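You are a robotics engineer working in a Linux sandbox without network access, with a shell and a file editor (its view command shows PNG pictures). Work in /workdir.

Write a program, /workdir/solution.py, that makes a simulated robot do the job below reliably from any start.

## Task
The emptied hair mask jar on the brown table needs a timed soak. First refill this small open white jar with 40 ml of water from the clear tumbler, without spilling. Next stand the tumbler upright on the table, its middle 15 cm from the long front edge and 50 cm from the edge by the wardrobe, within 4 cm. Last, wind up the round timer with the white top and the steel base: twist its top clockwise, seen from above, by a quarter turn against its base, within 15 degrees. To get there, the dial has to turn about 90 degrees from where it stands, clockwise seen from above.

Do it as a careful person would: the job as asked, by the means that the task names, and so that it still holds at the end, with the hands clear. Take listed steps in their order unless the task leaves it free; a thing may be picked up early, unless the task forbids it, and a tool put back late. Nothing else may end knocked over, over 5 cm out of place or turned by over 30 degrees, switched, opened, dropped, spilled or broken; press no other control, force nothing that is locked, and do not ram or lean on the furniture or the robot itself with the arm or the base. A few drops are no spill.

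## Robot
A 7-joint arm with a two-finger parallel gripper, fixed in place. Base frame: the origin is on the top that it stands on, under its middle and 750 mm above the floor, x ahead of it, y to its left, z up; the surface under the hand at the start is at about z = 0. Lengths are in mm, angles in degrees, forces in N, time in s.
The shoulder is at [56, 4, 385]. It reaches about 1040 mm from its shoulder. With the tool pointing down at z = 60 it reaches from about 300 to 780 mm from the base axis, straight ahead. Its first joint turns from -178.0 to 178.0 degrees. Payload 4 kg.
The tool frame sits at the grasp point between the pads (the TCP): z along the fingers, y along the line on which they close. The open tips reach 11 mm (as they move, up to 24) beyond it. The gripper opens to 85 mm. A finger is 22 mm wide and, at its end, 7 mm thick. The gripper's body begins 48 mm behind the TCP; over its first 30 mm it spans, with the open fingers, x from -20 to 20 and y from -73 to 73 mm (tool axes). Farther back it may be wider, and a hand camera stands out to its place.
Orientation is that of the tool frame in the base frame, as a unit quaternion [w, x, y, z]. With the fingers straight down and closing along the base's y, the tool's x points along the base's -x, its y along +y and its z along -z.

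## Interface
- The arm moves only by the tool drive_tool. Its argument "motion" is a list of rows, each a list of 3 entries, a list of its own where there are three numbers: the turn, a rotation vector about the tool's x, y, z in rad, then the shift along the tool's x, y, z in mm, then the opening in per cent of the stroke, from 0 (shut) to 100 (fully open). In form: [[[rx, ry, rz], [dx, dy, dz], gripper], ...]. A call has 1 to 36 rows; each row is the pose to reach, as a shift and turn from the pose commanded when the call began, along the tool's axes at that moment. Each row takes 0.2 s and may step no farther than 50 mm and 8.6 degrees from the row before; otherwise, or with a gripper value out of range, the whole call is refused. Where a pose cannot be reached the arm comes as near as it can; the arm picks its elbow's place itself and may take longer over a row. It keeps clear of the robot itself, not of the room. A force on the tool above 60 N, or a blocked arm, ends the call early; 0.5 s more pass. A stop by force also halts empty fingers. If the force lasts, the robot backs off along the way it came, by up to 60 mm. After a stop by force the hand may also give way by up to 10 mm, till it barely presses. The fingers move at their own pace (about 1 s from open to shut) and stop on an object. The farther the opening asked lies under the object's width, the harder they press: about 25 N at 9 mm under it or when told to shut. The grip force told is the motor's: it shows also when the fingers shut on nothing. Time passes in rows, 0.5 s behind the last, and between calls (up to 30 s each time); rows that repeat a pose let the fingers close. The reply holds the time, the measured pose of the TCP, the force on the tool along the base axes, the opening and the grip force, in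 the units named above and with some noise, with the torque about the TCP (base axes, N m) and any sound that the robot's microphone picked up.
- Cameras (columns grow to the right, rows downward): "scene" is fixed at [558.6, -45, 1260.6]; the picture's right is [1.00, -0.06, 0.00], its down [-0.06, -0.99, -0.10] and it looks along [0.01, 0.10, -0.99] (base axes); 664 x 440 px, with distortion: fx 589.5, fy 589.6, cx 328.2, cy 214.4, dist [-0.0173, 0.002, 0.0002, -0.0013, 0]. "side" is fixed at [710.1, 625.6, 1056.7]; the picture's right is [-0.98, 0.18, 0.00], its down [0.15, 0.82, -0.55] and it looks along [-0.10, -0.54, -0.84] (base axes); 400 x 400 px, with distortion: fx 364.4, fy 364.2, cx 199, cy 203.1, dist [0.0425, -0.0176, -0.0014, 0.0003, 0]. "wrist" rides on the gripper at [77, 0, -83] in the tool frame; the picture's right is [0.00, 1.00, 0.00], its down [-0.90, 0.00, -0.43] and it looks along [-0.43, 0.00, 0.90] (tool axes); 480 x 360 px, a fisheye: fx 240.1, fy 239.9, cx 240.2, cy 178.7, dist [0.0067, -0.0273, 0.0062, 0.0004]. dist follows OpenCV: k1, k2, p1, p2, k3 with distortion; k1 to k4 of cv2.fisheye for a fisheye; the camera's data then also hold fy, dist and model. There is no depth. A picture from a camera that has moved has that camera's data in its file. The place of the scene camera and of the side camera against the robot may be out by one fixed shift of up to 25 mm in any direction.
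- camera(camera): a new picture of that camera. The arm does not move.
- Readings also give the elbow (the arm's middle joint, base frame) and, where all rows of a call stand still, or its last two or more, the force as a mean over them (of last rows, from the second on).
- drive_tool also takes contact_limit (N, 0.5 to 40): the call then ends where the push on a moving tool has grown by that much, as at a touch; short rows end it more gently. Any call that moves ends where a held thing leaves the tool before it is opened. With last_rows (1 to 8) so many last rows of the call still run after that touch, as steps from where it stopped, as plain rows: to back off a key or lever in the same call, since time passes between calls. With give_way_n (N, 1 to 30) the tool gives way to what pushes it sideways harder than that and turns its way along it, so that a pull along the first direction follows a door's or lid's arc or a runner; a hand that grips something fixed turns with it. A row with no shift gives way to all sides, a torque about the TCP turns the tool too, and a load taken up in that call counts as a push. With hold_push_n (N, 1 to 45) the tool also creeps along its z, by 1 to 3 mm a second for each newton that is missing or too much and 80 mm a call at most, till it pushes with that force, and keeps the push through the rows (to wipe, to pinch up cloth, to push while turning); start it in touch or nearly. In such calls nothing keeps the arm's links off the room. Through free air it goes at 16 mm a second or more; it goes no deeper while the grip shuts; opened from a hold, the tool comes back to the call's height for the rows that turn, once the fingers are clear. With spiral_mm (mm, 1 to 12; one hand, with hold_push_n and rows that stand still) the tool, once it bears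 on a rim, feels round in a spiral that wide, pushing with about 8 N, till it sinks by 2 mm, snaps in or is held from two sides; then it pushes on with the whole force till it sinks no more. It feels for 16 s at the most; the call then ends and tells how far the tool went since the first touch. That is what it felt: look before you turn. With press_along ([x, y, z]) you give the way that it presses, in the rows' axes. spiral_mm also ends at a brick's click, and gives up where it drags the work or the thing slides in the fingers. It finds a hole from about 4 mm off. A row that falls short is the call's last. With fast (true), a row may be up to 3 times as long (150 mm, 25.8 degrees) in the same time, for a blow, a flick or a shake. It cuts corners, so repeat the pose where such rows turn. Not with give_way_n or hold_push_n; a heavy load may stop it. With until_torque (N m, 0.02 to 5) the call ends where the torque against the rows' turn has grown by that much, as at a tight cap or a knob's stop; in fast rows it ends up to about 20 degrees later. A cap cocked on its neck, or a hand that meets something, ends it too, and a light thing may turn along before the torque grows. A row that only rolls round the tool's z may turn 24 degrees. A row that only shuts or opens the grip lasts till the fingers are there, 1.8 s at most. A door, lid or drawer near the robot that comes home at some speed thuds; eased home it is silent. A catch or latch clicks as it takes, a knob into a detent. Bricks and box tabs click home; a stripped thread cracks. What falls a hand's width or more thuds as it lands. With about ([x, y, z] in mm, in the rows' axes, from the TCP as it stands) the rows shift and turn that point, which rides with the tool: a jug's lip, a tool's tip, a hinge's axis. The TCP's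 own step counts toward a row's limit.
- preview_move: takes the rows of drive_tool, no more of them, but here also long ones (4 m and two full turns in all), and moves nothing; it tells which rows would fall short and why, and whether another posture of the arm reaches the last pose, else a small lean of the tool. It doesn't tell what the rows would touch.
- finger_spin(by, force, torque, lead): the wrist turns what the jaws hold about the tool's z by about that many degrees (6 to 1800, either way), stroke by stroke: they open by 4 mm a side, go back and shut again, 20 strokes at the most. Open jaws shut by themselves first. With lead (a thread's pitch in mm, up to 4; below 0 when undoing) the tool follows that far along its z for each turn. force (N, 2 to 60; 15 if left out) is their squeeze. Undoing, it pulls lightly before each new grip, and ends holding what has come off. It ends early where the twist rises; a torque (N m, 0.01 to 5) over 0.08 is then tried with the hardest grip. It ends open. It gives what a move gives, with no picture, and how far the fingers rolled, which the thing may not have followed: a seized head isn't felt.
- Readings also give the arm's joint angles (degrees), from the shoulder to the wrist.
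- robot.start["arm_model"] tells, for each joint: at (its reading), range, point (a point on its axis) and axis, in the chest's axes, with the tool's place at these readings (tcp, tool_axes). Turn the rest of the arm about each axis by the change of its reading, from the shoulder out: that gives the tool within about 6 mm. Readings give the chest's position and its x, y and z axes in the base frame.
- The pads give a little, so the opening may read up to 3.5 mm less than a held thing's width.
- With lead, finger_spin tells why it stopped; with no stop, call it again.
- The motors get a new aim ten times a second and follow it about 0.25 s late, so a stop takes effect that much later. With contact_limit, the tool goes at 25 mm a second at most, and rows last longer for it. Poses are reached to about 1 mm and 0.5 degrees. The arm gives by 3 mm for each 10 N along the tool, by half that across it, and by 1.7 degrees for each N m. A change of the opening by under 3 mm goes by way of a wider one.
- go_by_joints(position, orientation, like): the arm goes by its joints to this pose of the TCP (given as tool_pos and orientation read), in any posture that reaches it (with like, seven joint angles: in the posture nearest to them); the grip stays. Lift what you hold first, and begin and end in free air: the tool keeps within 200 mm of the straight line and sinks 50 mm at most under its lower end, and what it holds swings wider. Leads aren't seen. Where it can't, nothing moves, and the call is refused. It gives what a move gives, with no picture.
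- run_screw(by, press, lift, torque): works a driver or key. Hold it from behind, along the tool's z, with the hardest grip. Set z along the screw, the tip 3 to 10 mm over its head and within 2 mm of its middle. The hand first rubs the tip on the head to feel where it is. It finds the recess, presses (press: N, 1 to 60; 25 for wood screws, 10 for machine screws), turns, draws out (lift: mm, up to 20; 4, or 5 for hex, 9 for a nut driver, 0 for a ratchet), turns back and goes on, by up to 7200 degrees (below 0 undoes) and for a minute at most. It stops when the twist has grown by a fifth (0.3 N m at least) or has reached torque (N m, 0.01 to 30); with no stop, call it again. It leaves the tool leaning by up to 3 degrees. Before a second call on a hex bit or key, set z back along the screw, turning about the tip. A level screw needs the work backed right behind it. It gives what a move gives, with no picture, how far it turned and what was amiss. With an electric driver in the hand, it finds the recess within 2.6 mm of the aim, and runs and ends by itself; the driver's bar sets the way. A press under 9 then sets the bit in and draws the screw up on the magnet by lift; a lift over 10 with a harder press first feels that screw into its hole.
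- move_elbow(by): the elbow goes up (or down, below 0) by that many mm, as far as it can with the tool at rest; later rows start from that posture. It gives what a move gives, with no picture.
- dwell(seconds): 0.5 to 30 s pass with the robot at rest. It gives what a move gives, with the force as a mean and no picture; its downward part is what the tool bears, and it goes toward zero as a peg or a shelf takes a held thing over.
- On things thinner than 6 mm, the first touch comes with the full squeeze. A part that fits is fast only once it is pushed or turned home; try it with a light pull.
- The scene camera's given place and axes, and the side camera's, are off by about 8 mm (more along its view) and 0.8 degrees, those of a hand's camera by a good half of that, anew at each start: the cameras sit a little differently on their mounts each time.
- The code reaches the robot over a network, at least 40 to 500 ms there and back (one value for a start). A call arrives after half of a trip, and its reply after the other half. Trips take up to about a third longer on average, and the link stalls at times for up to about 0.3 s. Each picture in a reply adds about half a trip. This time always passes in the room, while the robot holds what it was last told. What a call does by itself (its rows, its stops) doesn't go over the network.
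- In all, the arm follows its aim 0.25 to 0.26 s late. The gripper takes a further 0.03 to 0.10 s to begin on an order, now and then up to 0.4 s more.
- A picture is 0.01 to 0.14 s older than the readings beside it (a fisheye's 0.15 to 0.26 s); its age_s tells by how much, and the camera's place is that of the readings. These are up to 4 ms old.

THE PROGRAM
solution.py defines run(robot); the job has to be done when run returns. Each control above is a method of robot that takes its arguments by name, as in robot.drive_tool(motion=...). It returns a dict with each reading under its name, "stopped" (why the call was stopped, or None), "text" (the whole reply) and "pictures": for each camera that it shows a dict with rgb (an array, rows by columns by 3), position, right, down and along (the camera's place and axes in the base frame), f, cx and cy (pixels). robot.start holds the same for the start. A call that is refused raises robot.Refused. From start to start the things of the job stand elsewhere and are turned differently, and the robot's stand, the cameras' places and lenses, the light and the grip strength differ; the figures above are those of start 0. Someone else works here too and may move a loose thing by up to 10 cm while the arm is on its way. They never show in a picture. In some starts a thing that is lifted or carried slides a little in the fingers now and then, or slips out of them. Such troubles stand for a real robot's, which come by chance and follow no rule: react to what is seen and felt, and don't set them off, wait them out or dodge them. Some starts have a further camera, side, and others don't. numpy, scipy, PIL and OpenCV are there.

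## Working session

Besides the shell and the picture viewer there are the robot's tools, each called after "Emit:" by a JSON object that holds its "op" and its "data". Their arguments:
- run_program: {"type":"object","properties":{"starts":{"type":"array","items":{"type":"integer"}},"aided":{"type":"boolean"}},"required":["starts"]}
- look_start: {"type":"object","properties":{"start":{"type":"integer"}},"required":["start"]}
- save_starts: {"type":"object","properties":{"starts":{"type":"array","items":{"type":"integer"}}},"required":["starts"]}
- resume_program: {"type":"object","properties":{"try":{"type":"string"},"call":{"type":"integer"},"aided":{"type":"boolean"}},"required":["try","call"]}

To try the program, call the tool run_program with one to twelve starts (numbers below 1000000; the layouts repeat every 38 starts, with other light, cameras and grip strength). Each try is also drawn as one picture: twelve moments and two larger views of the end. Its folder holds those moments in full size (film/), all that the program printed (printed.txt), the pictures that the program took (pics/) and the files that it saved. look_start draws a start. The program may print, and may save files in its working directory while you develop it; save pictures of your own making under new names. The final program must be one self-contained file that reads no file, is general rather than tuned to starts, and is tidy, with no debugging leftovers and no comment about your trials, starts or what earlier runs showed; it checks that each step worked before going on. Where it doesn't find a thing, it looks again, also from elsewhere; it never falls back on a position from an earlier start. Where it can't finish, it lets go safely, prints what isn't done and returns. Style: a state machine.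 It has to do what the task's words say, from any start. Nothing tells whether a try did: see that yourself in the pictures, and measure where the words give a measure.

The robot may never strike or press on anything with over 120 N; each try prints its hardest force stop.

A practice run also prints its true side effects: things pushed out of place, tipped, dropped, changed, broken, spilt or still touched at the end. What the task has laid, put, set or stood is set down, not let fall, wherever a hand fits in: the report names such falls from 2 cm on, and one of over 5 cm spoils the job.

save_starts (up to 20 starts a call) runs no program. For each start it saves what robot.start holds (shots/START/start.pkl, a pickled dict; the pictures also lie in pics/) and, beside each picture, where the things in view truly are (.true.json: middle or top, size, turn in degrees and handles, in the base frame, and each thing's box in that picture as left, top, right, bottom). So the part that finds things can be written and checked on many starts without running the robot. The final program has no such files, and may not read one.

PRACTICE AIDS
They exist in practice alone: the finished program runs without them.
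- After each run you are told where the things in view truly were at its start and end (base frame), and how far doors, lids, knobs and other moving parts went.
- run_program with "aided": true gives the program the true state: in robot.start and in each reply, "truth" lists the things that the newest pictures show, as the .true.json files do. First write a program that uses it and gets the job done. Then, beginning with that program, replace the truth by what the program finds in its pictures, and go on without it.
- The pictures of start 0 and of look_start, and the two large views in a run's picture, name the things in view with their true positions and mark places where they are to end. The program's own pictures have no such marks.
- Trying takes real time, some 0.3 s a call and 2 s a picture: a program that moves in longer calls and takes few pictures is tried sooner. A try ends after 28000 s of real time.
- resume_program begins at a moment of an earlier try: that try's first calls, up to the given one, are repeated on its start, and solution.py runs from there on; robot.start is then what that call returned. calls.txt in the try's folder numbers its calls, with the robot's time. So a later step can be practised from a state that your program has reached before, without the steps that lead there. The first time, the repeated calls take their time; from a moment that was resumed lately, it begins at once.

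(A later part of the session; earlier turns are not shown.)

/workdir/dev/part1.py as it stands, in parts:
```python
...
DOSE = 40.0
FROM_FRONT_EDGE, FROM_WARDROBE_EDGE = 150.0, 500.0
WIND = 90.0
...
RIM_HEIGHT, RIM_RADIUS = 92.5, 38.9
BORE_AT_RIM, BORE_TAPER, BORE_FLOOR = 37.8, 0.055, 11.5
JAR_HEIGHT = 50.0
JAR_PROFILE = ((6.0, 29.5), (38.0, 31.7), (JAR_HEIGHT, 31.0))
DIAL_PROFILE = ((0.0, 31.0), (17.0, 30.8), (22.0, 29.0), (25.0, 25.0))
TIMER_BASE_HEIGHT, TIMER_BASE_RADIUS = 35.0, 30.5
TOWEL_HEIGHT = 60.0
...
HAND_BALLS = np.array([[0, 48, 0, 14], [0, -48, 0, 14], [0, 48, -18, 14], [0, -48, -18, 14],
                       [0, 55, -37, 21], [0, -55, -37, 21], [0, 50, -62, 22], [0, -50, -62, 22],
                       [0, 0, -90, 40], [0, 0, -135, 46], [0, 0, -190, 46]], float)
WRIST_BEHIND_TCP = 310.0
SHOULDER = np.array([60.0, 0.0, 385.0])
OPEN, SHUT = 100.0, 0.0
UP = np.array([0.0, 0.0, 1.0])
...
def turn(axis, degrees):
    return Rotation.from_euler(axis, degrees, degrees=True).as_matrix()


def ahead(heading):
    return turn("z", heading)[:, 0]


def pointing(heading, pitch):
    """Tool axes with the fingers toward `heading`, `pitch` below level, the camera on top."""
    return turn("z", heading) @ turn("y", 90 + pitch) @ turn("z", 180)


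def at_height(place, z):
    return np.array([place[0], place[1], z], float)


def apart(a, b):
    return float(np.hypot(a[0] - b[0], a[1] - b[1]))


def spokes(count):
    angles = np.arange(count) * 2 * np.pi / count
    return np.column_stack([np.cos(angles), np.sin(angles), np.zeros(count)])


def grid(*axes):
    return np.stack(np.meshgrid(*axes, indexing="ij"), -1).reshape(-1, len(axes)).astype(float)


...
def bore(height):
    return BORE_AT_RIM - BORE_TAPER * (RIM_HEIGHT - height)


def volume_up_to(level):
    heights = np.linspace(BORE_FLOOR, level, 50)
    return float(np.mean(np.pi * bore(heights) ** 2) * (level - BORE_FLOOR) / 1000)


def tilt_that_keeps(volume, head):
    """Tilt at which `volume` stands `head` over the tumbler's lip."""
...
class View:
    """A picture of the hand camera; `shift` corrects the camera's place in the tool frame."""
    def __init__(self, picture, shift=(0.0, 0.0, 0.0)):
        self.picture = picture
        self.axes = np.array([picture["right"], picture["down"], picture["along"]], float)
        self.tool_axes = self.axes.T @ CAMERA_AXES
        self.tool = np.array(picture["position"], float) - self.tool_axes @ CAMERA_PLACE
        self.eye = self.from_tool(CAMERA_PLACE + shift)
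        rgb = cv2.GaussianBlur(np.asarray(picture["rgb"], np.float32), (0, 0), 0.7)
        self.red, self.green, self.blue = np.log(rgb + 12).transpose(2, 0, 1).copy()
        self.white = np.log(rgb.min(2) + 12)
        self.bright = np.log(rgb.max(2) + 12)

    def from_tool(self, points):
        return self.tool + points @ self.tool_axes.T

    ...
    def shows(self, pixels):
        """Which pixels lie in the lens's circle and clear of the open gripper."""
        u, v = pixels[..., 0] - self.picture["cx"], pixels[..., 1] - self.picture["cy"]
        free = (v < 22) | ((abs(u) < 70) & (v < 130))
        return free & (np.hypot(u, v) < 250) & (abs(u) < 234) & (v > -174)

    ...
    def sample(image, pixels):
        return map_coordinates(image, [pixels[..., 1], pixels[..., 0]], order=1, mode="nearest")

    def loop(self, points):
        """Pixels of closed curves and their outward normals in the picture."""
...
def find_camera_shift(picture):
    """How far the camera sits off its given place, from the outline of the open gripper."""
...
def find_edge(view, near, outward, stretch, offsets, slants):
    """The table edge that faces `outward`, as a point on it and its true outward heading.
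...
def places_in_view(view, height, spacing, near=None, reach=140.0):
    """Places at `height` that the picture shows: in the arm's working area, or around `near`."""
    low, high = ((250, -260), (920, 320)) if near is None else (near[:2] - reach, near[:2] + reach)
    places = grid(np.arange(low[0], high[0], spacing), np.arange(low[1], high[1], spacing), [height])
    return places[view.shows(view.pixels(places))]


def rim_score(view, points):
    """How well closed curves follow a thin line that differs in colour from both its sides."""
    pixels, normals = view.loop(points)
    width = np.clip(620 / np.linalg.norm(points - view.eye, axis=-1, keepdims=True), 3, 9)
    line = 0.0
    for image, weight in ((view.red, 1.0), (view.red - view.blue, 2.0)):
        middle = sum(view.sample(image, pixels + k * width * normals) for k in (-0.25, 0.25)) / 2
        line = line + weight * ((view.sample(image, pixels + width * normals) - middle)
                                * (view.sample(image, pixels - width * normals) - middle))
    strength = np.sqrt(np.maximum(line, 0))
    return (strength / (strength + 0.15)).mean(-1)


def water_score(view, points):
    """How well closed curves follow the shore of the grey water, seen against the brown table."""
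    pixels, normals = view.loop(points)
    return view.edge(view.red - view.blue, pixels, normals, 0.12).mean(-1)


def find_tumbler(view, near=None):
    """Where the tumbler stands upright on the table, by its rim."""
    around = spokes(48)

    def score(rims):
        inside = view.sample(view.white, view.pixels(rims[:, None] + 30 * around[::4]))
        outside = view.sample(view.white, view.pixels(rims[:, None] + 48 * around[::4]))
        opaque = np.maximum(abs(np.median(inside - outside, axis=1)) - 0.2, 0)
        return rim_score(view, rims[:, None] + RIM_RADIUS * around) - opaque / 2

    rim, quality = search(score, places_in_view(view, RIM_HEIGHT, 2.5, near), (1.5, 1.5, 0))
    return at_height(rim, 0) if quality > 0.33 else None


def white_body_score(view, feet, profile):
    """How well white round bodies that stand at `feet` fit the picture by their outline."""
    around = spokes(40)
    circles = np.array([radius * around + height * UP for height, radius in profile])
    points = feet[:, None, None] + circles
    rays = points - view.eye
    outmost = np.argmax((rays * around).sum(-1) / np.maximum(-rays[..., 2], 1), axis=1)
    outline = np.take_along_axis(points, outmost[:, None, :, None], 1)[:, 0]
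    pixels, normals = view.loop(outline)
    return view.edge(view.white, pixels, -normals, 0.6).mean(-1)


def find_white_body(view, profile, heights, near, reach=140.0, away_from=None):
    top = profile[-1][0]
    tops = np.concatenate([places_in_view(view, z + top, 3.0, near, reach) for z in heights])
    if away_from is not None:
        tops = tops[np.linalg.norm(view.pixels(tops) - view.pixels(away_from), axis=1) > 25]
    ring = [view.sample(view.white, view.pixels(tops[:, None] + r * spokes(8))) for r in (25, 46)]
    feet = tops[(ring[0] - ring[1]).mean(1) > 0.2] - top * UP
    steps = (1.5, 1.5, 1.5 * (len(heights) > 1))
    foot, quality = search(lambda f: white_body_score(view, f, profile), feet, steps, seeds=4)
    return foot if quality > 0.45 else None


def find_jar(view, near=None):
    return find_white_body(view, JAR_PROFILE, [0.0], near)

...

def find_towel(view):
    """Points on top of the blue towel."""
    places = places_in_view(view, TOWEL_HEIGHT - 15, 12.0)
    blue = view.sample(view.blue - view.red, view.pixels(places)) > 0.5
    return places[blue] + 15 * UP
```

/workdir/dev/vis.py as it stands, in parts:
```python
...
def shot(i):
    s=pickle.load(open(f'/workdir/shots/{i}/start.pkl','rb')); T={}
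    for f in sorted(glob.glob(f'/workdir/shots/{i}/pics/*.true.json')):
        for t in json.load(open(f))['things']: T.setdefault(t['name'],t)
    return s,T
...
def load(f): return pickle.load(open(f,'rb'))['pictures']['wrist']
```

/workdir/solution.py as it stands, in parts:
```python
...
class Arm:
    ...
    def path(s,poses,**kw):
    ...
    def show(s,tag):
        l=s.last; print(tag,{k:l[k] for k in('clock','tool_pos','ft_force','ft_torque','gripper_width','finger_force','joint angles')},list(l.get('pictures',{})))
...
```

```bash
cd /workdir/dev; python - <<'E'
s=open('part1.py').read()
a=s.index('def find_tumbler'); b=s.index('def find_towel')
s=s[:a]+'''def find_tumbler(view, near=None):
    """Where the tumbler stands upright: a thin rim that shows the table, with grey water below."""
    around = spokes(48)

    def score(rims):
        rims = rims[:, None]

        def ring(image, radius, below=0.0):
            pixels = view.pixels(rims + radius * around[::4] - below * UP)
            return np.median(view.sample(image, pixels), axis=1)

        opaque = np.maximum(abs(ring(view.white, 30) - ring(view.white, 48)) - 0.2, 0)
        grey = np.clip(ring(view.brown, 50) - ring(view.brown, 18, 70), -0.15, 0.15)
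        clutter = rim_score(view, rims + 47 * around[::2])
        return rim_score(view, rims + RIM_RADIUS * around) + (grey - opaque - clutter) / 2

    rim, quality = search(score, places_in_view(view, RIM_HEIGHT, 2.5, near), (1.5, 1.5, 0))
    return at_height(rim, 0) if quality > 0.3 else None


def outline_score(view, feet, profile):
    """How well white round bodies that stand at `feet` fit the picture by their outline."""
    around = spokes(40)
    circles = np.array([radius * around + height * UP for height, radius in profile])
    points = feet[:, None, None] + circles
    rays = points - view.eye
    outmost = np.argmax((rays * around).sum(-1) / np.maximum(-rays[..., 2], 1), axis=1)
    outline = np.take_along_axis(points, outmost[:, None, :, None], 1)[:, 0]
    pixels, normals = view.loop(outline)
    return view.edge(view.white, pixels, -normals, 0.6).mean(-1)


def hollowness(view, tops):
    """0 for a closed white top, 1 for a mouth that is shaded inside its rim."""
    inner = np.concatenate([radius * spokes(12) for radius in (7, 14, 21)])
    shade = view.sample(view.white, view.pixels(tops[:, None] + inner))
    rim = view.sample(view.white, view.pixels(tops[:, None] + 28 * spokes(24)))
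    return np.clip((np.percentile(rim, 75, axis=1) - np.percentile(shade, 20, axis=1)) / 0.2, 0, 1)


def white_places(view, foot_heights, profile, near):
    """Feet of round bodies whose tops would be whiter than what is around them."""
    top = profile[-1][0]
    tops = np.concatenate([places_in_view(view, z + top, 3.0, near) for z in foot_heights])
    rings = [view.sample(view.white, view.pixels(tops[:, None] + r * spokes(8))) for r in (25, 46)]
    return tops[(rings[0] - rings[1]).mean(1) > 0.15] - top * UP


def find_jar(view, near=None):
    """Where the open white jar stands."""
    def score(feet):
        closed = 1 - hollowness(view, feet + JAR_HEIGHT * UP)
        return outline_score(view, feet, JAR_PROFILE) - 0.45 * closed

    foot, quality = search(score, white_places(view, [0.0], JAR_PROFILE, near), (1.5, 1.5, 0))
    return foot if quality > 0.45 else None


def find_dial(view, jar):
    """The middle of the lower edge of the timer's white top, on the table or on the towel."""
    heights = TIMER_BASE_HEIGHT + np.arange(0.0, TOWEL_HEIGHT + 11, 14)
    feet = white_places(view, heights, DIAL_PROFILE, None)
    feet = feet[np.linalg.norm(view.pixels(feet) - view.pixels(jar + 25 * UP), axis=1) > 25]
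    foot, quality = search(lambda f: outline_score(view, f, DIAL_PROFILE), feet, (1.5, 1.5, 1.5))
    return foot if quality > 0.62 else None


def refine_dial(views, dial):
    """The dial's place by close pictures from different sides."""
    def score(feet):
        fits = [outline_score(view, feet, DIAL_PROFILE) for view in views]
        return (np.mean(fits, axis=0) + np.min(fits, axis=0)) / 2

    span = np.arange(-24, 24.1, 3)
    foot, quality = search(score, dial + grid(span, span, span), (1.5, 1.5, 1.5), seeds=3)
    return foot if quality > 0.45 else None


def unroll(view, image, middle, radius, heights):
    """The side of a cylinder, a column for each degree of heading, and which face the camera."""
    points = middle + radius * spokes(360) + np.asarray(heights)[:, None, None] * UP
    to_eye = (view.eye - points[0]) * [1, 1, 0]
    facing = (to_eye * spokes(360)).sum(1) > 0.35 * np.linalg.norm(to_eye, axis=1)
    return view.sample(image, view.pixels(points)), facing


def details(band, size):
    return band - gaussian_filter1d(band, size, axis=-1, mode="wrap")


def find_pointer(view, dial):
    """Heading of the red pointer on the timer's base."""
    band, facing = unroll(view, view.red - view.green, dial, TIMER_BASE_RADIUS, np.arange(-11, -2))
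    redness = gaussian_filter1d(band.mean(0), 1.5, mode="wrap")
    mark = (redness - np.maximum(np.roll(redness, 9), np.roll(redness, -9))) * facing
    return float(np.argmax(mark)) if mark.max() > 0.08 else None


def find_scale_turn(before, dial_before, after, dial_after, expected):
    """How far the dial's printed scale went clockwise between two pictures."""
    bands = []
    for view, dial in ((before, dial_before), (after, dial_after)):
        band, facing = unroll(view, view.white, dial, DIAL_PROFILE[0][1], np.arange(4, 16))
        bands.append(details(band, 8) * facing)
    turns = np.arange(int(expected) - 40, int(expected) + 12)
    match = [(np.roll(bands[0], -t, axis=1) * bands[1]).sum() for t in turns]
    quality = max(match) / (np.linalg.norm(bands[0]) * np.linalg.norm(bands[1]) + 1e-9)
    return float(turns[np.argmax(match)]) if quality > 0.4 else None


'''+s[b:]+'''

class Hold:
    """How the tumbler sits in the hand: its rim's middle and its axes (ahead, left, up)."""

    def __init__(self, rim, axes):
        self.rim, self.axes = rim, axes

    def tool_for_lip(self, lip, heading, tilt):
        """Tool pose that tips the tumbler toward `heading` with its lip at `lip`."""
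        tipped = turn("z", heading) @ turn("y", tilt)
        axes = tipped @ self.axes.T
        return lip - RIM_RADIUS * tipped[:, 0] - axes @ self.rim, axes

    def tool_for_foot(self, foot, heading):
        return self.tool_for_lip(foot + RIM_HEIGHT * UP + RIM_RADIUS * ahead(heading), heading, 0)

    def balls(self):
        """Balls in the tool frame that cover the tumbler."""
        middles = np.concatenate([(bore(z) - 10) * spokes(10) + (z - RIM_HEIGHT) * UP
                                  for z in (10, 35, 60, 82)])
        return np.column_stack([self.rim + middles @ self.axes.T, np.full(len(middles), 12.0)])

    def seen_in(self, view, upright=False):
        """The hold as the picture shows it, or None if the rim isn't between the fingers."""
        def tipped(poses):
            return self.axes @ Rotation.from_euler("xy", poses[:, 3:], degrees=True).as_matrix()

        def score(poses):
            rims = poses[:, None, :3] + RIM_RADIUS * spokes(72) @ tipped(poses).transpose(0, 2, 1)
            return rim_score(view, view.from_tool(rims))

        slide, tip = (12, 0) if upright else (24, 20)
        span = np.arange(-slide, slide + 1, 2)
        guesses = grid(span, (-1, 1), span, [0], np.arange(-tip, tip + 1, 4)) + [*self.rim, 0, 0]
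        pose, quality = search(score, guesses, (1, 1, 1, tip / 10, tip / 10), seeds=3)
        return Hold(pose[:3], tipped(pose[None])[0]) if quality > 0.35 else None

    def water_in(self, view):
        """The volume of water in the upright tumbler, or None if its shore doesn't show."""
        def score(levels):
            shores = bore(levels[:, None]) * spokes(72) + (levels[:, None] - RIM_HEIGHT) * UP
            return water_score(view, view.from_tool(self.rim + shores @ self.axes.T))

        (level,), quality = search(score, grid(np.arange(BORE_FLOOR + 3, 80, 0.5)), (0.5,), seeds=1)
        return volume_up_to(level) if quality > 0.2 else None
'''
s=s.replace("""        self.bright = np.log(rgb.max(2) + 12)
""","""        self.bright = np.log(rgb.max(2) + 12)
        self.brown = self.red - self.blue
""").replace("(view.red - view.blue, 2.0)","(view.brown, 2.0)").replace("view.edge(view.red - view.blue,","view.edge(view.brown,").replace("view.sample(view.blue - view.red, view.pixels(places)) > 0.5","view.sample(view.brown, view.pixels(places)) < -0.5")
open('part1.py','w').write(s)
E
cat > part2.py <<'E'


# --------------------------------------------------------------------------- moving

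class Setback(Exception):
    """A step didn't work out."""


class Arm:
    """Moves by poses in the base frame, and keeps the latest readings."""

    def __init__(self, robot):
        self.robot = robot
        self.reading = robot.start
        self.grip = OPEN

    @property
    def place(self):
        return np.array(self.reading["tool_pos"], float)

    @property
    def axes(self):
        return Rotation.from_quat(np.roll(self.reading["orientation"], -1)).as_matrix()

    @property
    def heading(self):
        left = -self.axes[:, 1]
        return float(np.degrees(np.arctan2(-left[0], left[1])))

    def grips(self, least, most):
        return self.grip == SHUT and least < self.reading["gripper_width"] < most

    def drive(self, rows, **options):
        """Runs rows of (turn, shift); tells why they were stopped, or None."""
        motion = [[list(map(float, spin)), list(map(float, shift)), self.grip] for spin, shift in rows]
        self.reading = self.robot.drive_tool(motion=motion, **options)
        return self.reading["stopped"]

    def follow(self, poses, may_stop=False, **options):
        place, axes = self.place, self.axes
        stopped = self.drive([(Rotation.from_matrix(axes.T @ a).as_rotvec(), axes.T @ (p - place))
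                              for p, a in poses], **options)
        if stopped and not may_stop:
            raise Setback(f"a move was stopped: {stopped}")
        if not stopped and np.linalg.norm(self.place - poses[-1][0]) > 12:
            raise Setback("the arm fell short of a pose")
        return bool(stopped)

    def move(self, place, axes=None, speed=220.0, spin=40.0, **options):
        """A straight move that starts and ends gently, at these top speeds per second."""
        begin, first = self.place, self.axes
        twist = Rotation.from_matrix(first.T @ (first if axes is None else axes)).as_rotvec()
        seconds = 1.5 * max(np.linalg.norm(place - begin) / speed,
                            np.degrees(np.linalg.norm(twist)) / spin)
        time = np.linspace(0, 1, int(np.clip(np.ceil(seconds / 0.2), 2, 36)) + 1)[1:]
        return self.follow([(begin + k * (place - begin), first @ Rotation.from_rotvec(k * twist).as_matrix())
                            for k in time ** 2 * (3 - 2 * time)], **options)

    def rise_to(self, z):
        if self.place[2] < z - 5:
            self.move(at_height(self.place, z))

    def unfold(self, place, axes):
        """Goes to a pose in the posture with the elbow up and the wrist in mid-range."""
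        self.reading = self.robot.go_by_joints(
            position=place.tolist(), like=[0, 25, 0, 95, 0, 60, 0],
            orientation=np.roll(Rotation.from_matrix(axes).as_quat(), 1).tolist())
        if self.reading["stopped"]:
            raise Setback(f"a move was stopped: {self.reading['stopped']}")

    def set_grip(self, opening):
        self.grip = opening
        self.drive([(np.zeros(3), np.zeros(3))] * 3)

    def weigh(self, seconds):
        """The weight that the hand bears, in N."""
        self.reading = self.robot.dwell(seconds=seconds)
        return -self.reading.get("mean force", self.reading["ft_force"])[2]


# ------------------------------------------------------------------------- planning

GRASP_PITCH, GRASP_HEIGHT, GRASP_SHORT, GRASP_RUN_UP = 20.0, 48.0, 4.0, 65.0
PLANNED_HOLD = Hold(pointing(0, GRASP_PITCH).T @ [GRASP_SHORT, 0, RIM_HEIGHT - GRASP_HEIGHT],
                    pointing(0, GRASP_PITCH).T)
HOVER = 95.0
ROOM = 15.0
LIP_PAST_MIDDLE, LIP_STAND_OFF = 0.0, -42.0
POUR_SPEED, POUR_HEAD, POUR_ROWS, RETURN_SPEED = 15.0, 4.5, 15, 30.0
HOME = (np.array([520.0, 0.0, 290.0]), pointing(0, 90))
OVERVIEWS = [(np.array([590.0, -140.0, 290.0]), pointing(85, 62)),
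             (np.array([570.0, 0.0, 310.0]), pointing(0, 68)),
             (np.array([480.0, 20.0, 300.0]), pointing(60, 70)),
             (np.array([620.0, 120.0, 300.0]), pointing(-70, 68))]
WARDROBE_VIEWS = [(np.array([340.0, 330.0, 400.0]), pointing(130, 65)),
                  (np.array([330.0, 430.0, 420.0]), pointing(150, 65))]


def pouring_pose(hold, jar, heading, tilt, past_middle=None):
    """Tool pose with the lip as low over the jar as the tumbler's wall and foot allow."""
    past_middle = LIP_PAST_MIDDLE if past_middle is None else past_middle
    wall = np.radians(tilt) + BORE_TAPER
    foot_drop = max(RIM_HEIGHT * np.cos(wall), 0.0)
    drop_at_jar = np.clip((JAR_PROFILE[-1][1] + LIP_PAST_MIDDLE) / np.tan(wall), 0, foot_drop)
    height = max(JAR_HEIGHT + 6 + drop_at_jar, foot_drop + 15)
    return hold.tool_for_lip(at_height(jar + past_middle * ahead(heading), height), heading, tilt)


def run_up(pose, heading):
    return pose[0] - GRASP_RUN_UP * ahead(heading), pose[1]


def clearance(poses, balls, tops):
    """Least gap between balls that ride on the tool and things that stand up to `tops`."""
    middles = np.concatenate([place + balls[:, :3] @ axes.T for place, axes in poses])
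    gaps = middles[:, None] - tops
    gaps[..., 2] = np.maximum(gaps[..., 2], 0)
    return float((np.linalg.norm(gaps, axis=-1).min(1) - np.tile(balls[:, 3], len(poses))).min())


def awkwardness(poses, balls, tops):
    """Grows as the poses crowd other things, or as the arm has to fold or stretch for them."""
    reach = max(abs(np.linalg.norm(place - WRIST_BEHIND_TCP * axes[:, 2] - SHOULDER) - 510)
                for place, axes in poses)
    return reach / 100 + max(reach - 180, 0) / 5 + max(ROOM - clearance(poses, balls, tops), 0) / 3


def best_heading(side, cost):
    """(cost, heading) of the best heading to the robot's left (side 1) or right (side -1)."""
    return min((cost(heading), heading) for heading in side * np.arange(35.0, 131.0, 5))


# -------------------------------------------------------------------------- the job

class Job:
    """A state machine: each state is a method that returns the next state, or None at the end."""

    MOST_SETBACKS = 8

    def __init__(self, robot):
        self.robot = robot
        self.arm = Arm(robot)
        self.camera_shift = None
        self.front_edge = self.goal = None
        self.tumbler = self.jar = self.dial = None
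        self.towel = np.zeros((0, 3))
        self.hold = None
        self.side = 1
        self.water_at_first = self.water = None
        self.pours = 0
        self.wound = 0.0
        self.to_do = ["refill the jar", "stand the tumbler at its place", "wind up the timer"]

    def run(self):
        state, setbacks = self.measure_table, 0
        while state:
            try:
                state = state()
            except (Setback, self.robot.Refused) as trouble:
                print(f"{state.__name__}: {trouble}")
                setbacks += 1
                state = self.recover if setbacks < self.MOST_SETBACKS else self.give_up
        print("Not done: " + "; ".join(self.to_do) if self.to_do else "The job is done.")

    # Helpers.

    def look(self):
        return View(self.picture(), self.camera_shift)

    def picture(self):
        self.arm.weigh(0.5)  # pictures lag behind the arm
        return self.robot.camera(camera="wrist")["pictures"]["wrist"]

    def finish(self, step):
        if step in self.to_do:
            self.to_do.remove(step)

    def obstacles(self, jar=True):
        tops = [self.towel, self.dial + DIAL_PROFILE[-1][0] * UP + 32 * spokes(16)]
        if jar:
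            tops += [self.jar + JAR_HEIGHT * UP + radius * spokes(24) for radius in (12, 32)]
        return np.concatenate(tops)

    def standing_cost(self, foot, heading):
        pose = PLANNED_HOLD.tool_for_foot(foot, heading)
        halfway = (pose[0] + run_up(pose, heading)[0]) / 2, pose[1]
        return awkwardness([pose, halfway, run_up(pose, heading)], HAND_BALLS, self.obstacles())

    def pouring_cost(self, heading):
        foot = self.beside_jar(heading)
        poses = [PLANNED_HOLD.tool_for_foot(foot, heading)]
        poses += [pouring_pose(PLANNED_HOLD, self.jar, heading, tilt) for tilt in (45, 80)]
        balls = np.concatenate([HAND_BALLS, PLANNED_HOLD.balls()])
        overhang = max((foot - self.front_edge[0]) @ ahead(self.front_edge[1]) + 40, 0)
        return awkwardness(poses, balls, self.obstacles(jar=False)) + overhang / 60

    def beside_jar(self, heading):
        """Where the upright tumbler's foot waits before and after a pour."""
        return at_height(self.jar - 92 * ahead(heading), ROOM + 5)

    def free_goal(self):
        """The spot nearest to the goal, within its tolerance, that leaves room around the tumbler."""
        spots = [self.goal + reach * way for reach in (0, 8, 16, 24) for way in spokes(12)]
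        room = [np.linalg.norm((self.obstacles() - spot)[:, :2], axis=1).min() for spot in spots]
        if max(room) < RIM_RADIUS + 2:
            raise Setback("the tumbler's place is taken")
        return spots[int(np.argmax(np.minimum(room, RIM_RADIUS + 12)))]

    def foot_in_hand(self):
        return self.arm.place + self.arm.axes @ (self.hold.rim - RIM_HEIGHT * self.hold.axes[:, 2])

    def carry(self, foot, heading):
        """Takes the tumbler upright to `foot`, lifting it over whatever stands on the way."""
        begin, balls = self.foot_in_hand(), np.concatenate([HAND_BALLS, self.hold.balls()])
        for z in (foot[2], JAR_HEIGHT + 30, 150):
            way = [self.hold.tool_for_foot(at_height(begin + k * (foot - begin), z),
                                           self.arm.heading + k * (heading - self.arm.heading))
                   for k in np.linspace(0, 1, 15)]
            if clearance(way, balls, self.obstacles()) > 8:
                break
        if abs(begin[2] - z) > 4:
            self.arm.move(*way[0], speed=80)
        self.arm.move(*way[-1], speed=80, spin=25)
        if z != foot[2]:
            self.arm.move(*self.hold.tool_for_foot(foot, heading), contact_limit=6)

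    def check_hold(self):
        """Looks how the tumbler sits in the hand now; returns the picture."""
        view = self.look()
        seen = self.hold.seen_in(view) if self.arm.grips(60, 83) else None
        if seen is None:
            raise Setback("the tumbler isn't in the hand as it should be")
        tipped = np.degrees(Rotation.from_matrix(self.hold.axes.T @ seen.axes).magnitude())
        if tipped > 1.5:
            self.hold = seen
        elif np.linalg.norm(seen.rim - self.hold.rim) > 0.7:
            self.hold = Hold(seen.rim, self.hold.axes)
        return view

    def set_down(self):
        """Lowers the upright tumbler until the table bears it, lets go and draws back."""
        foot, heading = self.foot_in_hand(), self.arm.heading
        self.arm.move(*self.hold.tool_for_foot(at_height(foot, 5), heading), contact_limit=3, may_stop=True)
        for _ in range(3):
            if self.arm.weigh(1.0) < 1.2:
                break
            self.arm.move(self.arm.place - 9 * UP, speed=8, contact_limit=4, may_stop=True)
        else:
            raise Setback("the table doesn't bear the tumbler")
        self.tumbler = at_height(foot, 0)
        self.let_go()

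    def let_go(self):
        self.hold = None
        self.arm.set_grip(OPEN)
        self.arm.move(*run_up((self.arm.place + 3 * UP, self.arm.axes), self.arm.heading), speed=70)
        self.arm.move(self.arm.place + HOVER * UP)

    # States.

    def measure_table(self):
        """Finds the two edges of the table and from them the tumbler's goal."""
        self.arm.rise_to(280)
        for behind, overview in zip(WARDROBE_VIEWS, OVERVIEWS):
            self.arm.unfold(*behind)
            wardrobe_picture = self.picture()
            self.arm.unfold(*overview)
            picture = self.picture()
            self.camera_shift = find_camera_shift(picture)
            if self.camera_shift is None:
                continue
            view = View(picture, self.camera_shift)
            self.front_edge = find_edge(view, np.array([560.0, 0, 0]), -90, np.linspace(-350, 450, 60),
                                        np.arange(20, 320, 3), np.arange(-10, 10.1, 0.5))
            if self.front_edge is None:
                continue
            point, facing = self.front_edge
            on_goal_line = point - FROM_FRONT_EDGE * ahead(facing)
            edge = find_edge(View(wardrobe_picture, self.camera_shift), on_goal_line, facing - 90,
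                             np.linspace(-700, -250, 50), np.arange(580, 900, 3), [0.0])
            if edge is not None:
                self.goal = edge[0] - FROM_WARDROBE_EDGE * ahead(edge[1])
                return self.next_step() if self.spot_things(view, {}) else self.find_things
        raise Setback("the table's edges weren't found")

    def spot_things(self, view, found):
        """Adds what the picture shows to `found`; tells whether all three things are known."""
        for name, finder in (("tumbler", find_tumbler), ("jar", find_jar)):
            if found.get(name) is None:
                found[name] = finder(view)
        if found.get("dial") is None and found["jar"] is not None:
            found["dial"], self.towel = find_dial(view, found["jar"]), find_towel(view)
        if any(found.get(name) is None for name in ("tumbler", "jar", "dial")):
            return False
        self.tumbler, self.jar, self.dial = found["tumbler"], found["jar"], found["dial"]
        return True

    def find_things(self):
        """Looks over the table, from one side after another, for tumbler, jar and timer."""
        found = {}
        for overview in OVERVIEWS:
            self.go_high(*overview)
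            if self.spot_things(self.look(), found):
                return self.next_step()
        raise Setback("not found: " + ", ".join(name for name in found if found[name] is None))

    def go_high(self, place, axes):
        """Moves the empty hand above the things; it changes sides with the fingers down."""
        self.arm.rise_to(GRASP_HEIGHT + HOVER)
        if self.arm.axes[1, 2] * axes[1, 2] < -0.05:
            self.arm.move(*HOME)
        self.arm.move(place, axes)

    def next_step(self):
        if "stand the tumbler at its place" in self.to_do:
            return self.reach_for_tumbler
        return self.wind_timer if self.to_do else None

    def reach_for_tumbler(self):
        """Chooses the side to work from and brings the open hand down in front of the tumbler."""
        def cost(side):
            return (best_heading(side, lambda h: self.standing_cost(self.tumbler, h))[0]
                    + best_heading(side, self.pouring_cost)[0]
                    + best_heading(side, lambda h: self.standing_cost(self.goal, h))[0])

        for _ in range(4):
            self.side = min((1, -1), key=cost)
            heading = best_heading(self.side, lambda h: self.standing_cost(self.tumbler, h))[1]
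            place, axes = run_up(PLANNED_HOLD.tool_for_foot(self.tumbler, heading), heading)
            self.go_high(place + HOVER * UP, axes)
            if self.still_there(self.look()):
                break
        else:
            raise Setback("the tumbler doesn't stay in one place")
        self.arm.move(*run_up(PLANNED_HOLD.tool_for_foot(self.tumbler, heading), heading), contact_limit=5)
        return self.grasp_tumbler if self.still_there(self.look()) else self.reach_for_tumbler

    def still_there(self, view):
        seen = find_tumbler(view, self.tumbler)
        if seen is None:
            raise Setback("the tumbler isn't where it was")
        moved, self.tumbler = apart(seen, self.tumbler), seen
        return moved < 12

    def grasp_tumbler(self):
        """Closes the hand around the tumbler, reads its water level and lifts it."""
        heading = self.arm.heading
        pose = PLANNED_HOLD.tool_for_foot(self.tumbler, heading)
        self.arm.move(*run_up(pose, heading), speed=30)
        self.arm.move(*pose, contact_limit=5)
        self.arm.set_grip(SHUT)
        view = self.look()
        upright = Hold(PLANNED_HOLD.rim, view.tool_axes.T @ turn("z", heading))
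        self.hold = upright.seen_in(view, upright=True) if self.arm.grips(68, 82) else None
        if self.hold is None:
            self.let_go()
            raise Setback("the hand didn't close around the tumbler")
        self.arm.move(self.arm.place + (ROOM + 5) * UP, speed=30)
        if self.arm.weigh(1.0) < 1.5:
            raise Setback("the tumbler didn't come up with the hand")
        return self.gauge_water if "refill the jar" in self.to_do else self.place_tumbler

    def gauge_water(self):
        """Holds the tumbler upright beside the jar and tells by its level how much has left it."""
        heading = best_heading(self.side, self.pouring_cost)[1]
        self.carry(self.beside_jar(heading), heading)
        self.arm.weigh(1.0)
        view = self.check_hold()
        self.water = self.hold.water_in(view)
        if self.water is None:
            raise Setback("the water level doesn't show")
        if self.pours == 0:
            self.water_at_first = self.water
            return self.aim_at_jar
        poured = self.water_at_first - self.water
        print(f"{poured:.0f} ml have been poured.")
        if poured < DOSE - 6:
            return self.aim_at_jar if self.pours < 4 else self.give_up
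        self.finish("refill the jar")
        return self.place_tumbler

    def aim_at_jar(self):
        """Tips the tumbler short of pouring, sights the jar and brings the lip over it."""
        heading, tilt = self.arm.heading, tilt_that_keeps(self.water, -8)
        self.arm.move(*pouring_pose(self.hold, self.jar, heading, tilt, LIP_STAND_OFF), speed=60, spin=25)
        seen = find_jar(self.check_hold(), self.jar)
        if seen is None:
            raise Setback("the jar isn't where it was")
        moved, self.jar = apart(seen, self.jar), seen
        if moved > 15:
            return self.gauge_water
        self.arm.move(*pouring_pose(self.hold, self.jar, heading, tilt), speed=30)
        return self.pour

    def pour(self):
        """Pours in one go and rights the tumbler briskly: a trickle runs down its outside."""
        heading, first = self.arm.heading, tilt_that_keeps(self.water, -8)
        last = tilt_that_keeps(self.water_at_first - DOSE, POUR_HEAD)
        down, up = (int(np.ceil((last - first) / (0.2 * speed))) for speed in (POUR_SPEED, RETURN_SPEED))
        tilts = [*np.linspace(first, last, down + 1)[1:], *[last] * POUR_ROWS,
                 *np.linspace(last, first, up + 1)[1:]]
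        self.pours += 1
        self.arm.follow([pouring_pose(self.hold, self.jar, heading, tilt) for tilt in tilts])
        self.arm.weigh(1.0)  # the last drops fall into the jar
        self.arm.move(*pouring_pose(self.hold, self.jar, heading, first, LIP_STAND_OFF), speed=50)
        self.arm.move(*self.hold.tool_for_foot(self.beside_jar(heading), heading), speed=60, spin=25)
        return self.gauge_water

    def place_tumbler(self):
        """Stands the tumbler at its goal and looks whether it is there."""
        spot = self.free_goal()
        heading = best_heading(self.side, lambda h: self.standing_cost(spot, h))[1]
        self.carry(at_height(spot, ROOM + 5), heading)
        self.check_hold()
        self.arm.move(*self.hold.tool_for_foot(at_height(spot, ROOM), heading), speed=30, spin=15)
        self.set_down()
        self.still_there(self.look())
        if apart(self.tumbler, self.goal) > 30:
            raise Setback("the tumbler stands off its place")
        self.finish("stand the tumbler at its place")
        return self.find_things

    def wind_timer(self):
        """Twists the timer's top while pressing it down, so that friction holds its base."""
        twist = WIND + 2 - self.wound
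        beside = self.dial + 50 * UP - 75 * ahead(60), pointing(60, 28)
        self.go_high(*beside)
        side_before = self.look()
        self.arm.move(self.dial + 55 * UP, pointing(twist / 2, 90))
        top_before = self.look()
        before = refine_dial([side_before, top_before], self.dial)
        if before is None:
            raise Setback("the timer isn't where it was")
        self.arm.move(before + 48 * UP, speed=60)
        self.arm.move(before + 22 * UP, contact_limit=5)
        self.arm.set_grip(SHUT)
        if not self.arm.grips(55, 66):
            raise Setback("the hand didn't close around the timer's top")
        heading = self.arm.heading
        rolls = [0.0] * 8 + list(np.linspace(0, np.radians(twist), 21)[1:]) + [np.radians(twist)] * 2
        self.arm.drive([((0, 0, roll), np.zeros(3)) for roll in rolls], hold_push_n=8)
        twisted = heading - self.arm.heading
        self.arm.set_grip(OPEN)
        self.arm.move(at_height(self.arm.place, top_before.tool[2]), speed=60)
        top_after = self.look()
        self.arm.move(*beside)
        side_after = self.look()
        after = refine_dial([side_after, top_after], before)
        if after is None:
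            raise Setback("the timer isn't where it was")
        print(twisted, find_scale_turn(top_before, before, top_after, after, twisted),
              find_pointer(side_before, before), find_pointer(side_after, after))
        self.finish("wind up the timer")
        self.go_high(*OVERVIEWS[0])
        return None

    def recover(self):
        """Empties the hand safely and starts over from what the table shows."""
        if self.hold is not None and self.arm.grips(60, 83):
            self.set_down()
        elif self.arm.grip == SHUT:
            self.hold = None
            self.arm.set_grip(OPEN)
        self.arm.rise_to(200)
        return self.measure_table if self.goal is None else self.find_things

    def give_up(self):
        try:
            self.recover()
        except (Setback, self.robot.Refused) as trouble:
            print(f"give_up: {trouble}")


def run(robot):
    Job(robot).run()
E
cat > devwrap.py <<'E'


# ---- development wrapper
import time as _time, sys as _sys
np.set_printoptions(precision=1,suppress=True,linewidth=200)
_search=search
def search(*a,**k):
    r=_search(*a,**k); print('   fit',_sys._getframe(1).f_code.co_name,r[0],round(r[1],2)); return r
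class _Log:
    def __init__(s,robot): s._r=robot; s.start=robot.start; s.Refused=robot.Refused; s.n=0; s.t0=_time.time()
    def __getattr__(s,name):
        f=getattr(s._r,name)
        def g(**k):
            t=_time.time(); r=f(**k); s.n+=1
            fr=_sys._getframe(1); ch=[]
            while fr and fr.f_code.co_name!='run': ch.append(fr.f_code.co_name); fr=fr.f_back
            if name=='camera':
                print(s.n,'PIC',ch[-1:],f'real {_time.time()-t:.0f}',[(x['name'][:4],x['centre'],x.get('tilt',x.get('now')),x.get('yaw')) for x in r.get('truth',[]) if x['name'] in('tumbler','hair mask jar','dial','kitchen timer')])
            elif 'picture' not in ch:
                ex=[l for l in r['text'].split('\n') if l.split(':')[0] not in('clock','tool_pos','orientation','ft_force','mean force','ft_torque','gripper_width','finger_force','joint angles','elbow','chest position','chest axes',"joints allow a turn about the tool's z of")]
                print(s.n,'/'.join(ch[::-1][:3]),f"real {_time.time()-t:.0f} t={r.get('clock')}",r.get('tool_pos'),'F',r.get('mean force',r.get('ft_force')),'w',r.get('gripper_width'),r.get('finger_force'),'q',[round(q) for q in r.get('joint angles',[])],*ex)
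            return r
        return g
def run(robot):
    j=Job(_Log(robot)); j.run(); print('goal',j.goal,'front',j.front_edge,'water',j.water_at_first,j.water,'side',j.side); print(' '*3000)
E
cat part1.py part2.py devwrap.py > ../solution.py; python -c "
import sys; sys.path.insert(0,'..')
import solution as S, numpy as np
from vis import *
for i in range(38):
    s,T=shot(i)
    class R: start=s
    j=S.Job(R); j.tumbler=np.r_[T['tumbler']['centre'][:2],0]; j.jar=np.r_[T['hair mask jar']['centre'][:2],0]; j.dial=np.r_[T['dial']['centre'][:2],91]
    j.towel=S.grid(np.arange(-119,120,14)+j.dial[0],np.arange(-88,89,11)+j.dial[1],[60]); j.goal=np.r_[j.dial[:2]+[-380,10],0]; j.front_edge=(j.goal-[0,150,0],-90)
    out=[]
    for side in (1,-1):
        c=[S.best_heading(side,lambda h:j.standing_cost(j.tumbler,h)),S.best_heading(side,j.pouring_cost),S.best_heading(side,lambda h:j.standing_cost(j.goal,h))]
        out.append((round(sum(x[0] for x in c),1),np.array(c).T.ravel()))
    print(i,j.tumbler[:2],j.jar[:2],*min(out,key=lambda o:o[0]),max(o[0] for o in out))
print(S.tilt_that_keeps(87,-8),S.tilt_that_keeps(47,4.5))
"
```

```text
0 [455.  58.] [582.  50.] 0.7 [ 0.2  0.3  0.2 85.  70.  95. ] 0.9
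1 [462.  23.] [573. -35.] 0.9 [  0.3   0.4   0.3 -75.  -70.  -85. ] 1.1
2 [470.  70.] [522. -20.] 1.1 [  0.2   0.7   0.3 -65.  -75.  -85. ] 8.6
3 [556. -37.] [537.  92.] 0.9 [ 0.1  0.6  0.2 60.  80.  95. ] 9.0
4 [510. -53.] [559.  52.] 0.9 [ 0.2  0.4  0.3 60.  75.  85. ] 5.2
5 [467.  32.] [529. -82.] 1.1 [  0.2   0.6   0.3 -70.  -80.  -85. ] 3.1
6 [457.  18.] [561. -32.] 1.0 [  0.2   0.5   0.3 -75.  -70.  -85. ] 1.5
7 [510. -68.] [483.  54.] 1.2 [ 0.1  0.8  0.3 60.  85.  95. ] 10.0
8 [474.  18.] [490. -94.] 1.2 [  0.2   0.7   0.3 -70.  -90.  -85. ] 11.0
9 [496.  -3.] [504. 104.] 0.9 [ 0.2  0.6  0.2 70.  90.  95. ] 9.7
10 [461.  59.] [507. -72.] 1.1 [  0.2   0.6   0.3 -65.  -85.  -85. ] 3.5
11 [456.  87.] [585.  56.] 0.8 [ 0.2  0.3  0.2 90.  70.  95. ] 0.9
12 [584. -65.] [490.  31.] 1.2 [ 0.1  0.8  0.3 50.  85.  85. ] 10.0
13 [567.  66.] [561. -46.] 0.9 [  0.1   0.5   0.3 -55.  -75.  -85. ] 9.7
14 [452.   9.] [563.  36.] 0.9 [  0.2   0.5   0.3 -75.  -65.  -85. ] 1.0
15 [471.  32.] [596. -57.] 0.8 [  0.1   0.4   0.3 -70.  -70.  -85. ] 1.2
16 [410.  10.] [522. -32.] 1.1 [  0.3   0.6   0.3 -80.  -80.  -95. ] 1.6
17 [499.  98.] [556. -31.] 1.0 [  0.2   0.5   0.3 -55.  -70.  -80. ] 3.0
18 [470.  70.] [544. -38.] 0.9 [  0.2   0.5   0.3 -65.  -75.  -85. ] 2.4
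19 [470.  70.] [518. -48.] 1.1 [  0.2   0.6   0.3 -65.  -80.  -85. ] 3.9
20 [523. 113.] [509.  -6.] 1.1 [  0.2   0.7   0.3 -50.  -80.  -80. ] 10.7
21 [459.  33.] [599.  -1.] 0.9 [  0.2   0.4   0.3 -70.  -60.  -80. ] 1.1
22 [478. -50.] [587.  26.] 0.8 [  0.1   0.4   0.3 -80.  -60.  -85. ] 0.9
23 [484.  34.] [580. 100.] 0.8 [ 0.2  0.3  0.2 75.  75.  95. ] 1.2
24 [463. -25.] [600. -20.] 0.8 [ 0.2  0.3  0.3 70.  60.  85. ] 0.8
25 [479. -49.] [576. -46.] 1.1 [ 0.2  0.7  0.3 65.  60.  85. ] 1.7
26 [487. -21.] [591. -75.] 0.7 [  0.1   0.3   0.3 -75.  -70.  -85. ] 1.6
27 [514.  79.] [564. -72.] 0.9 [  0.2   0.4   0.3 -60.  -75.  -80. ] 3.3
28 [553. -82.] [545.  17.] 1.0 [ 0.2  0.6  0.3 55.  75.  85. ] 9.5
29 [470.  70.] [502. -24.] 1.1 [  0.2   0.7   0.3 -65.  -80.  -85. ] 9.5
30 [472.  26.] [591.  41.] 0.8 [  0.2   0.4   0.3 -70.  -60.  -85. ] 0.9
31 [456.  72.] [527. -68.] 1.0 [  0.2   0.6   0.3 -65.  -80.  -80. ] 3.3
32 [470.  70.] [513. -27.] 1.0 [  0.2   0.6   0.3 -65.  -80.  -85. ] 9.4
33 [502.  65.] [492. -33.] 1.2 [  0.2   0.8   0.3 -60.  -85.  -85. ] 10.9
34 [515.  50.] [ 470. -118.] 1.3 [  0.2   0.8   0.3 -60.  -95.  -85. ] 7.5
35 [489.  55.] [556. -74.] 0.9 [  0.1   0.5   0.3 -65.  -75.  -85. ] 2.4
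36 [478.  47.] [578. -34.] 0.9 [  0.2   0.4   0.3 -65.  -70.  -85. ] 1.3
37 [470.  70.] [500. -31.] 1.1 [  0.2   0.7   0.3 -65.  -85.  -85. ] 10.0
51.3001754895601 73.84139215776808
```

```bash
cd /workdir/dev; cat > variants.py <<'E'
import sys,pickle
# usage: variants.py "start:code" ...
V={}
for a in sys.argv[1:]:
    i,c=a.split(':',1); V[tuple(pickle.load(open(f'/workdir/shots/{i}/start.pkl','rb'))['tool_pos'])]=c
src=''.join(open(f'/workdir/dev/{f}.py').read() for f in('part1','part2','devwrap'))
src+=f'''
_V={V!r}
_run=run
def run(robot):
    k=min(_V,key=lambda k:np.linalg.norm(np.array(k)-robot.start['tool_pos'])); print('VARIANT',_V[k]); exec(_V[k],globals()); _run(robot)
_pt=Job.place_tumbler
def place_tumbler(self):
    h=self.arm.heading; n=_pt(self)
    self.arm.move(at_height(self.jar-70*ahead(h),135),pointing(h,70)); print('PUDDLE'); self.look(); return n
Job.place_tumbler=place_tumbler
'''
open('/workdir/solution.py','w').write(src)
E
P="LIP_PAST_MIDDLE,POUR_SPEED,POUR_HEAD,POUR_ROWS,RETURN_SPEED="
python variants.py "1:${P}0,15,4.5,15,30" "2:${P}-4,25,12,3,40" "3:${P}4,25,8,6,40" "4:${P}6,8,8,2,40"
```

```text
(no output)
```

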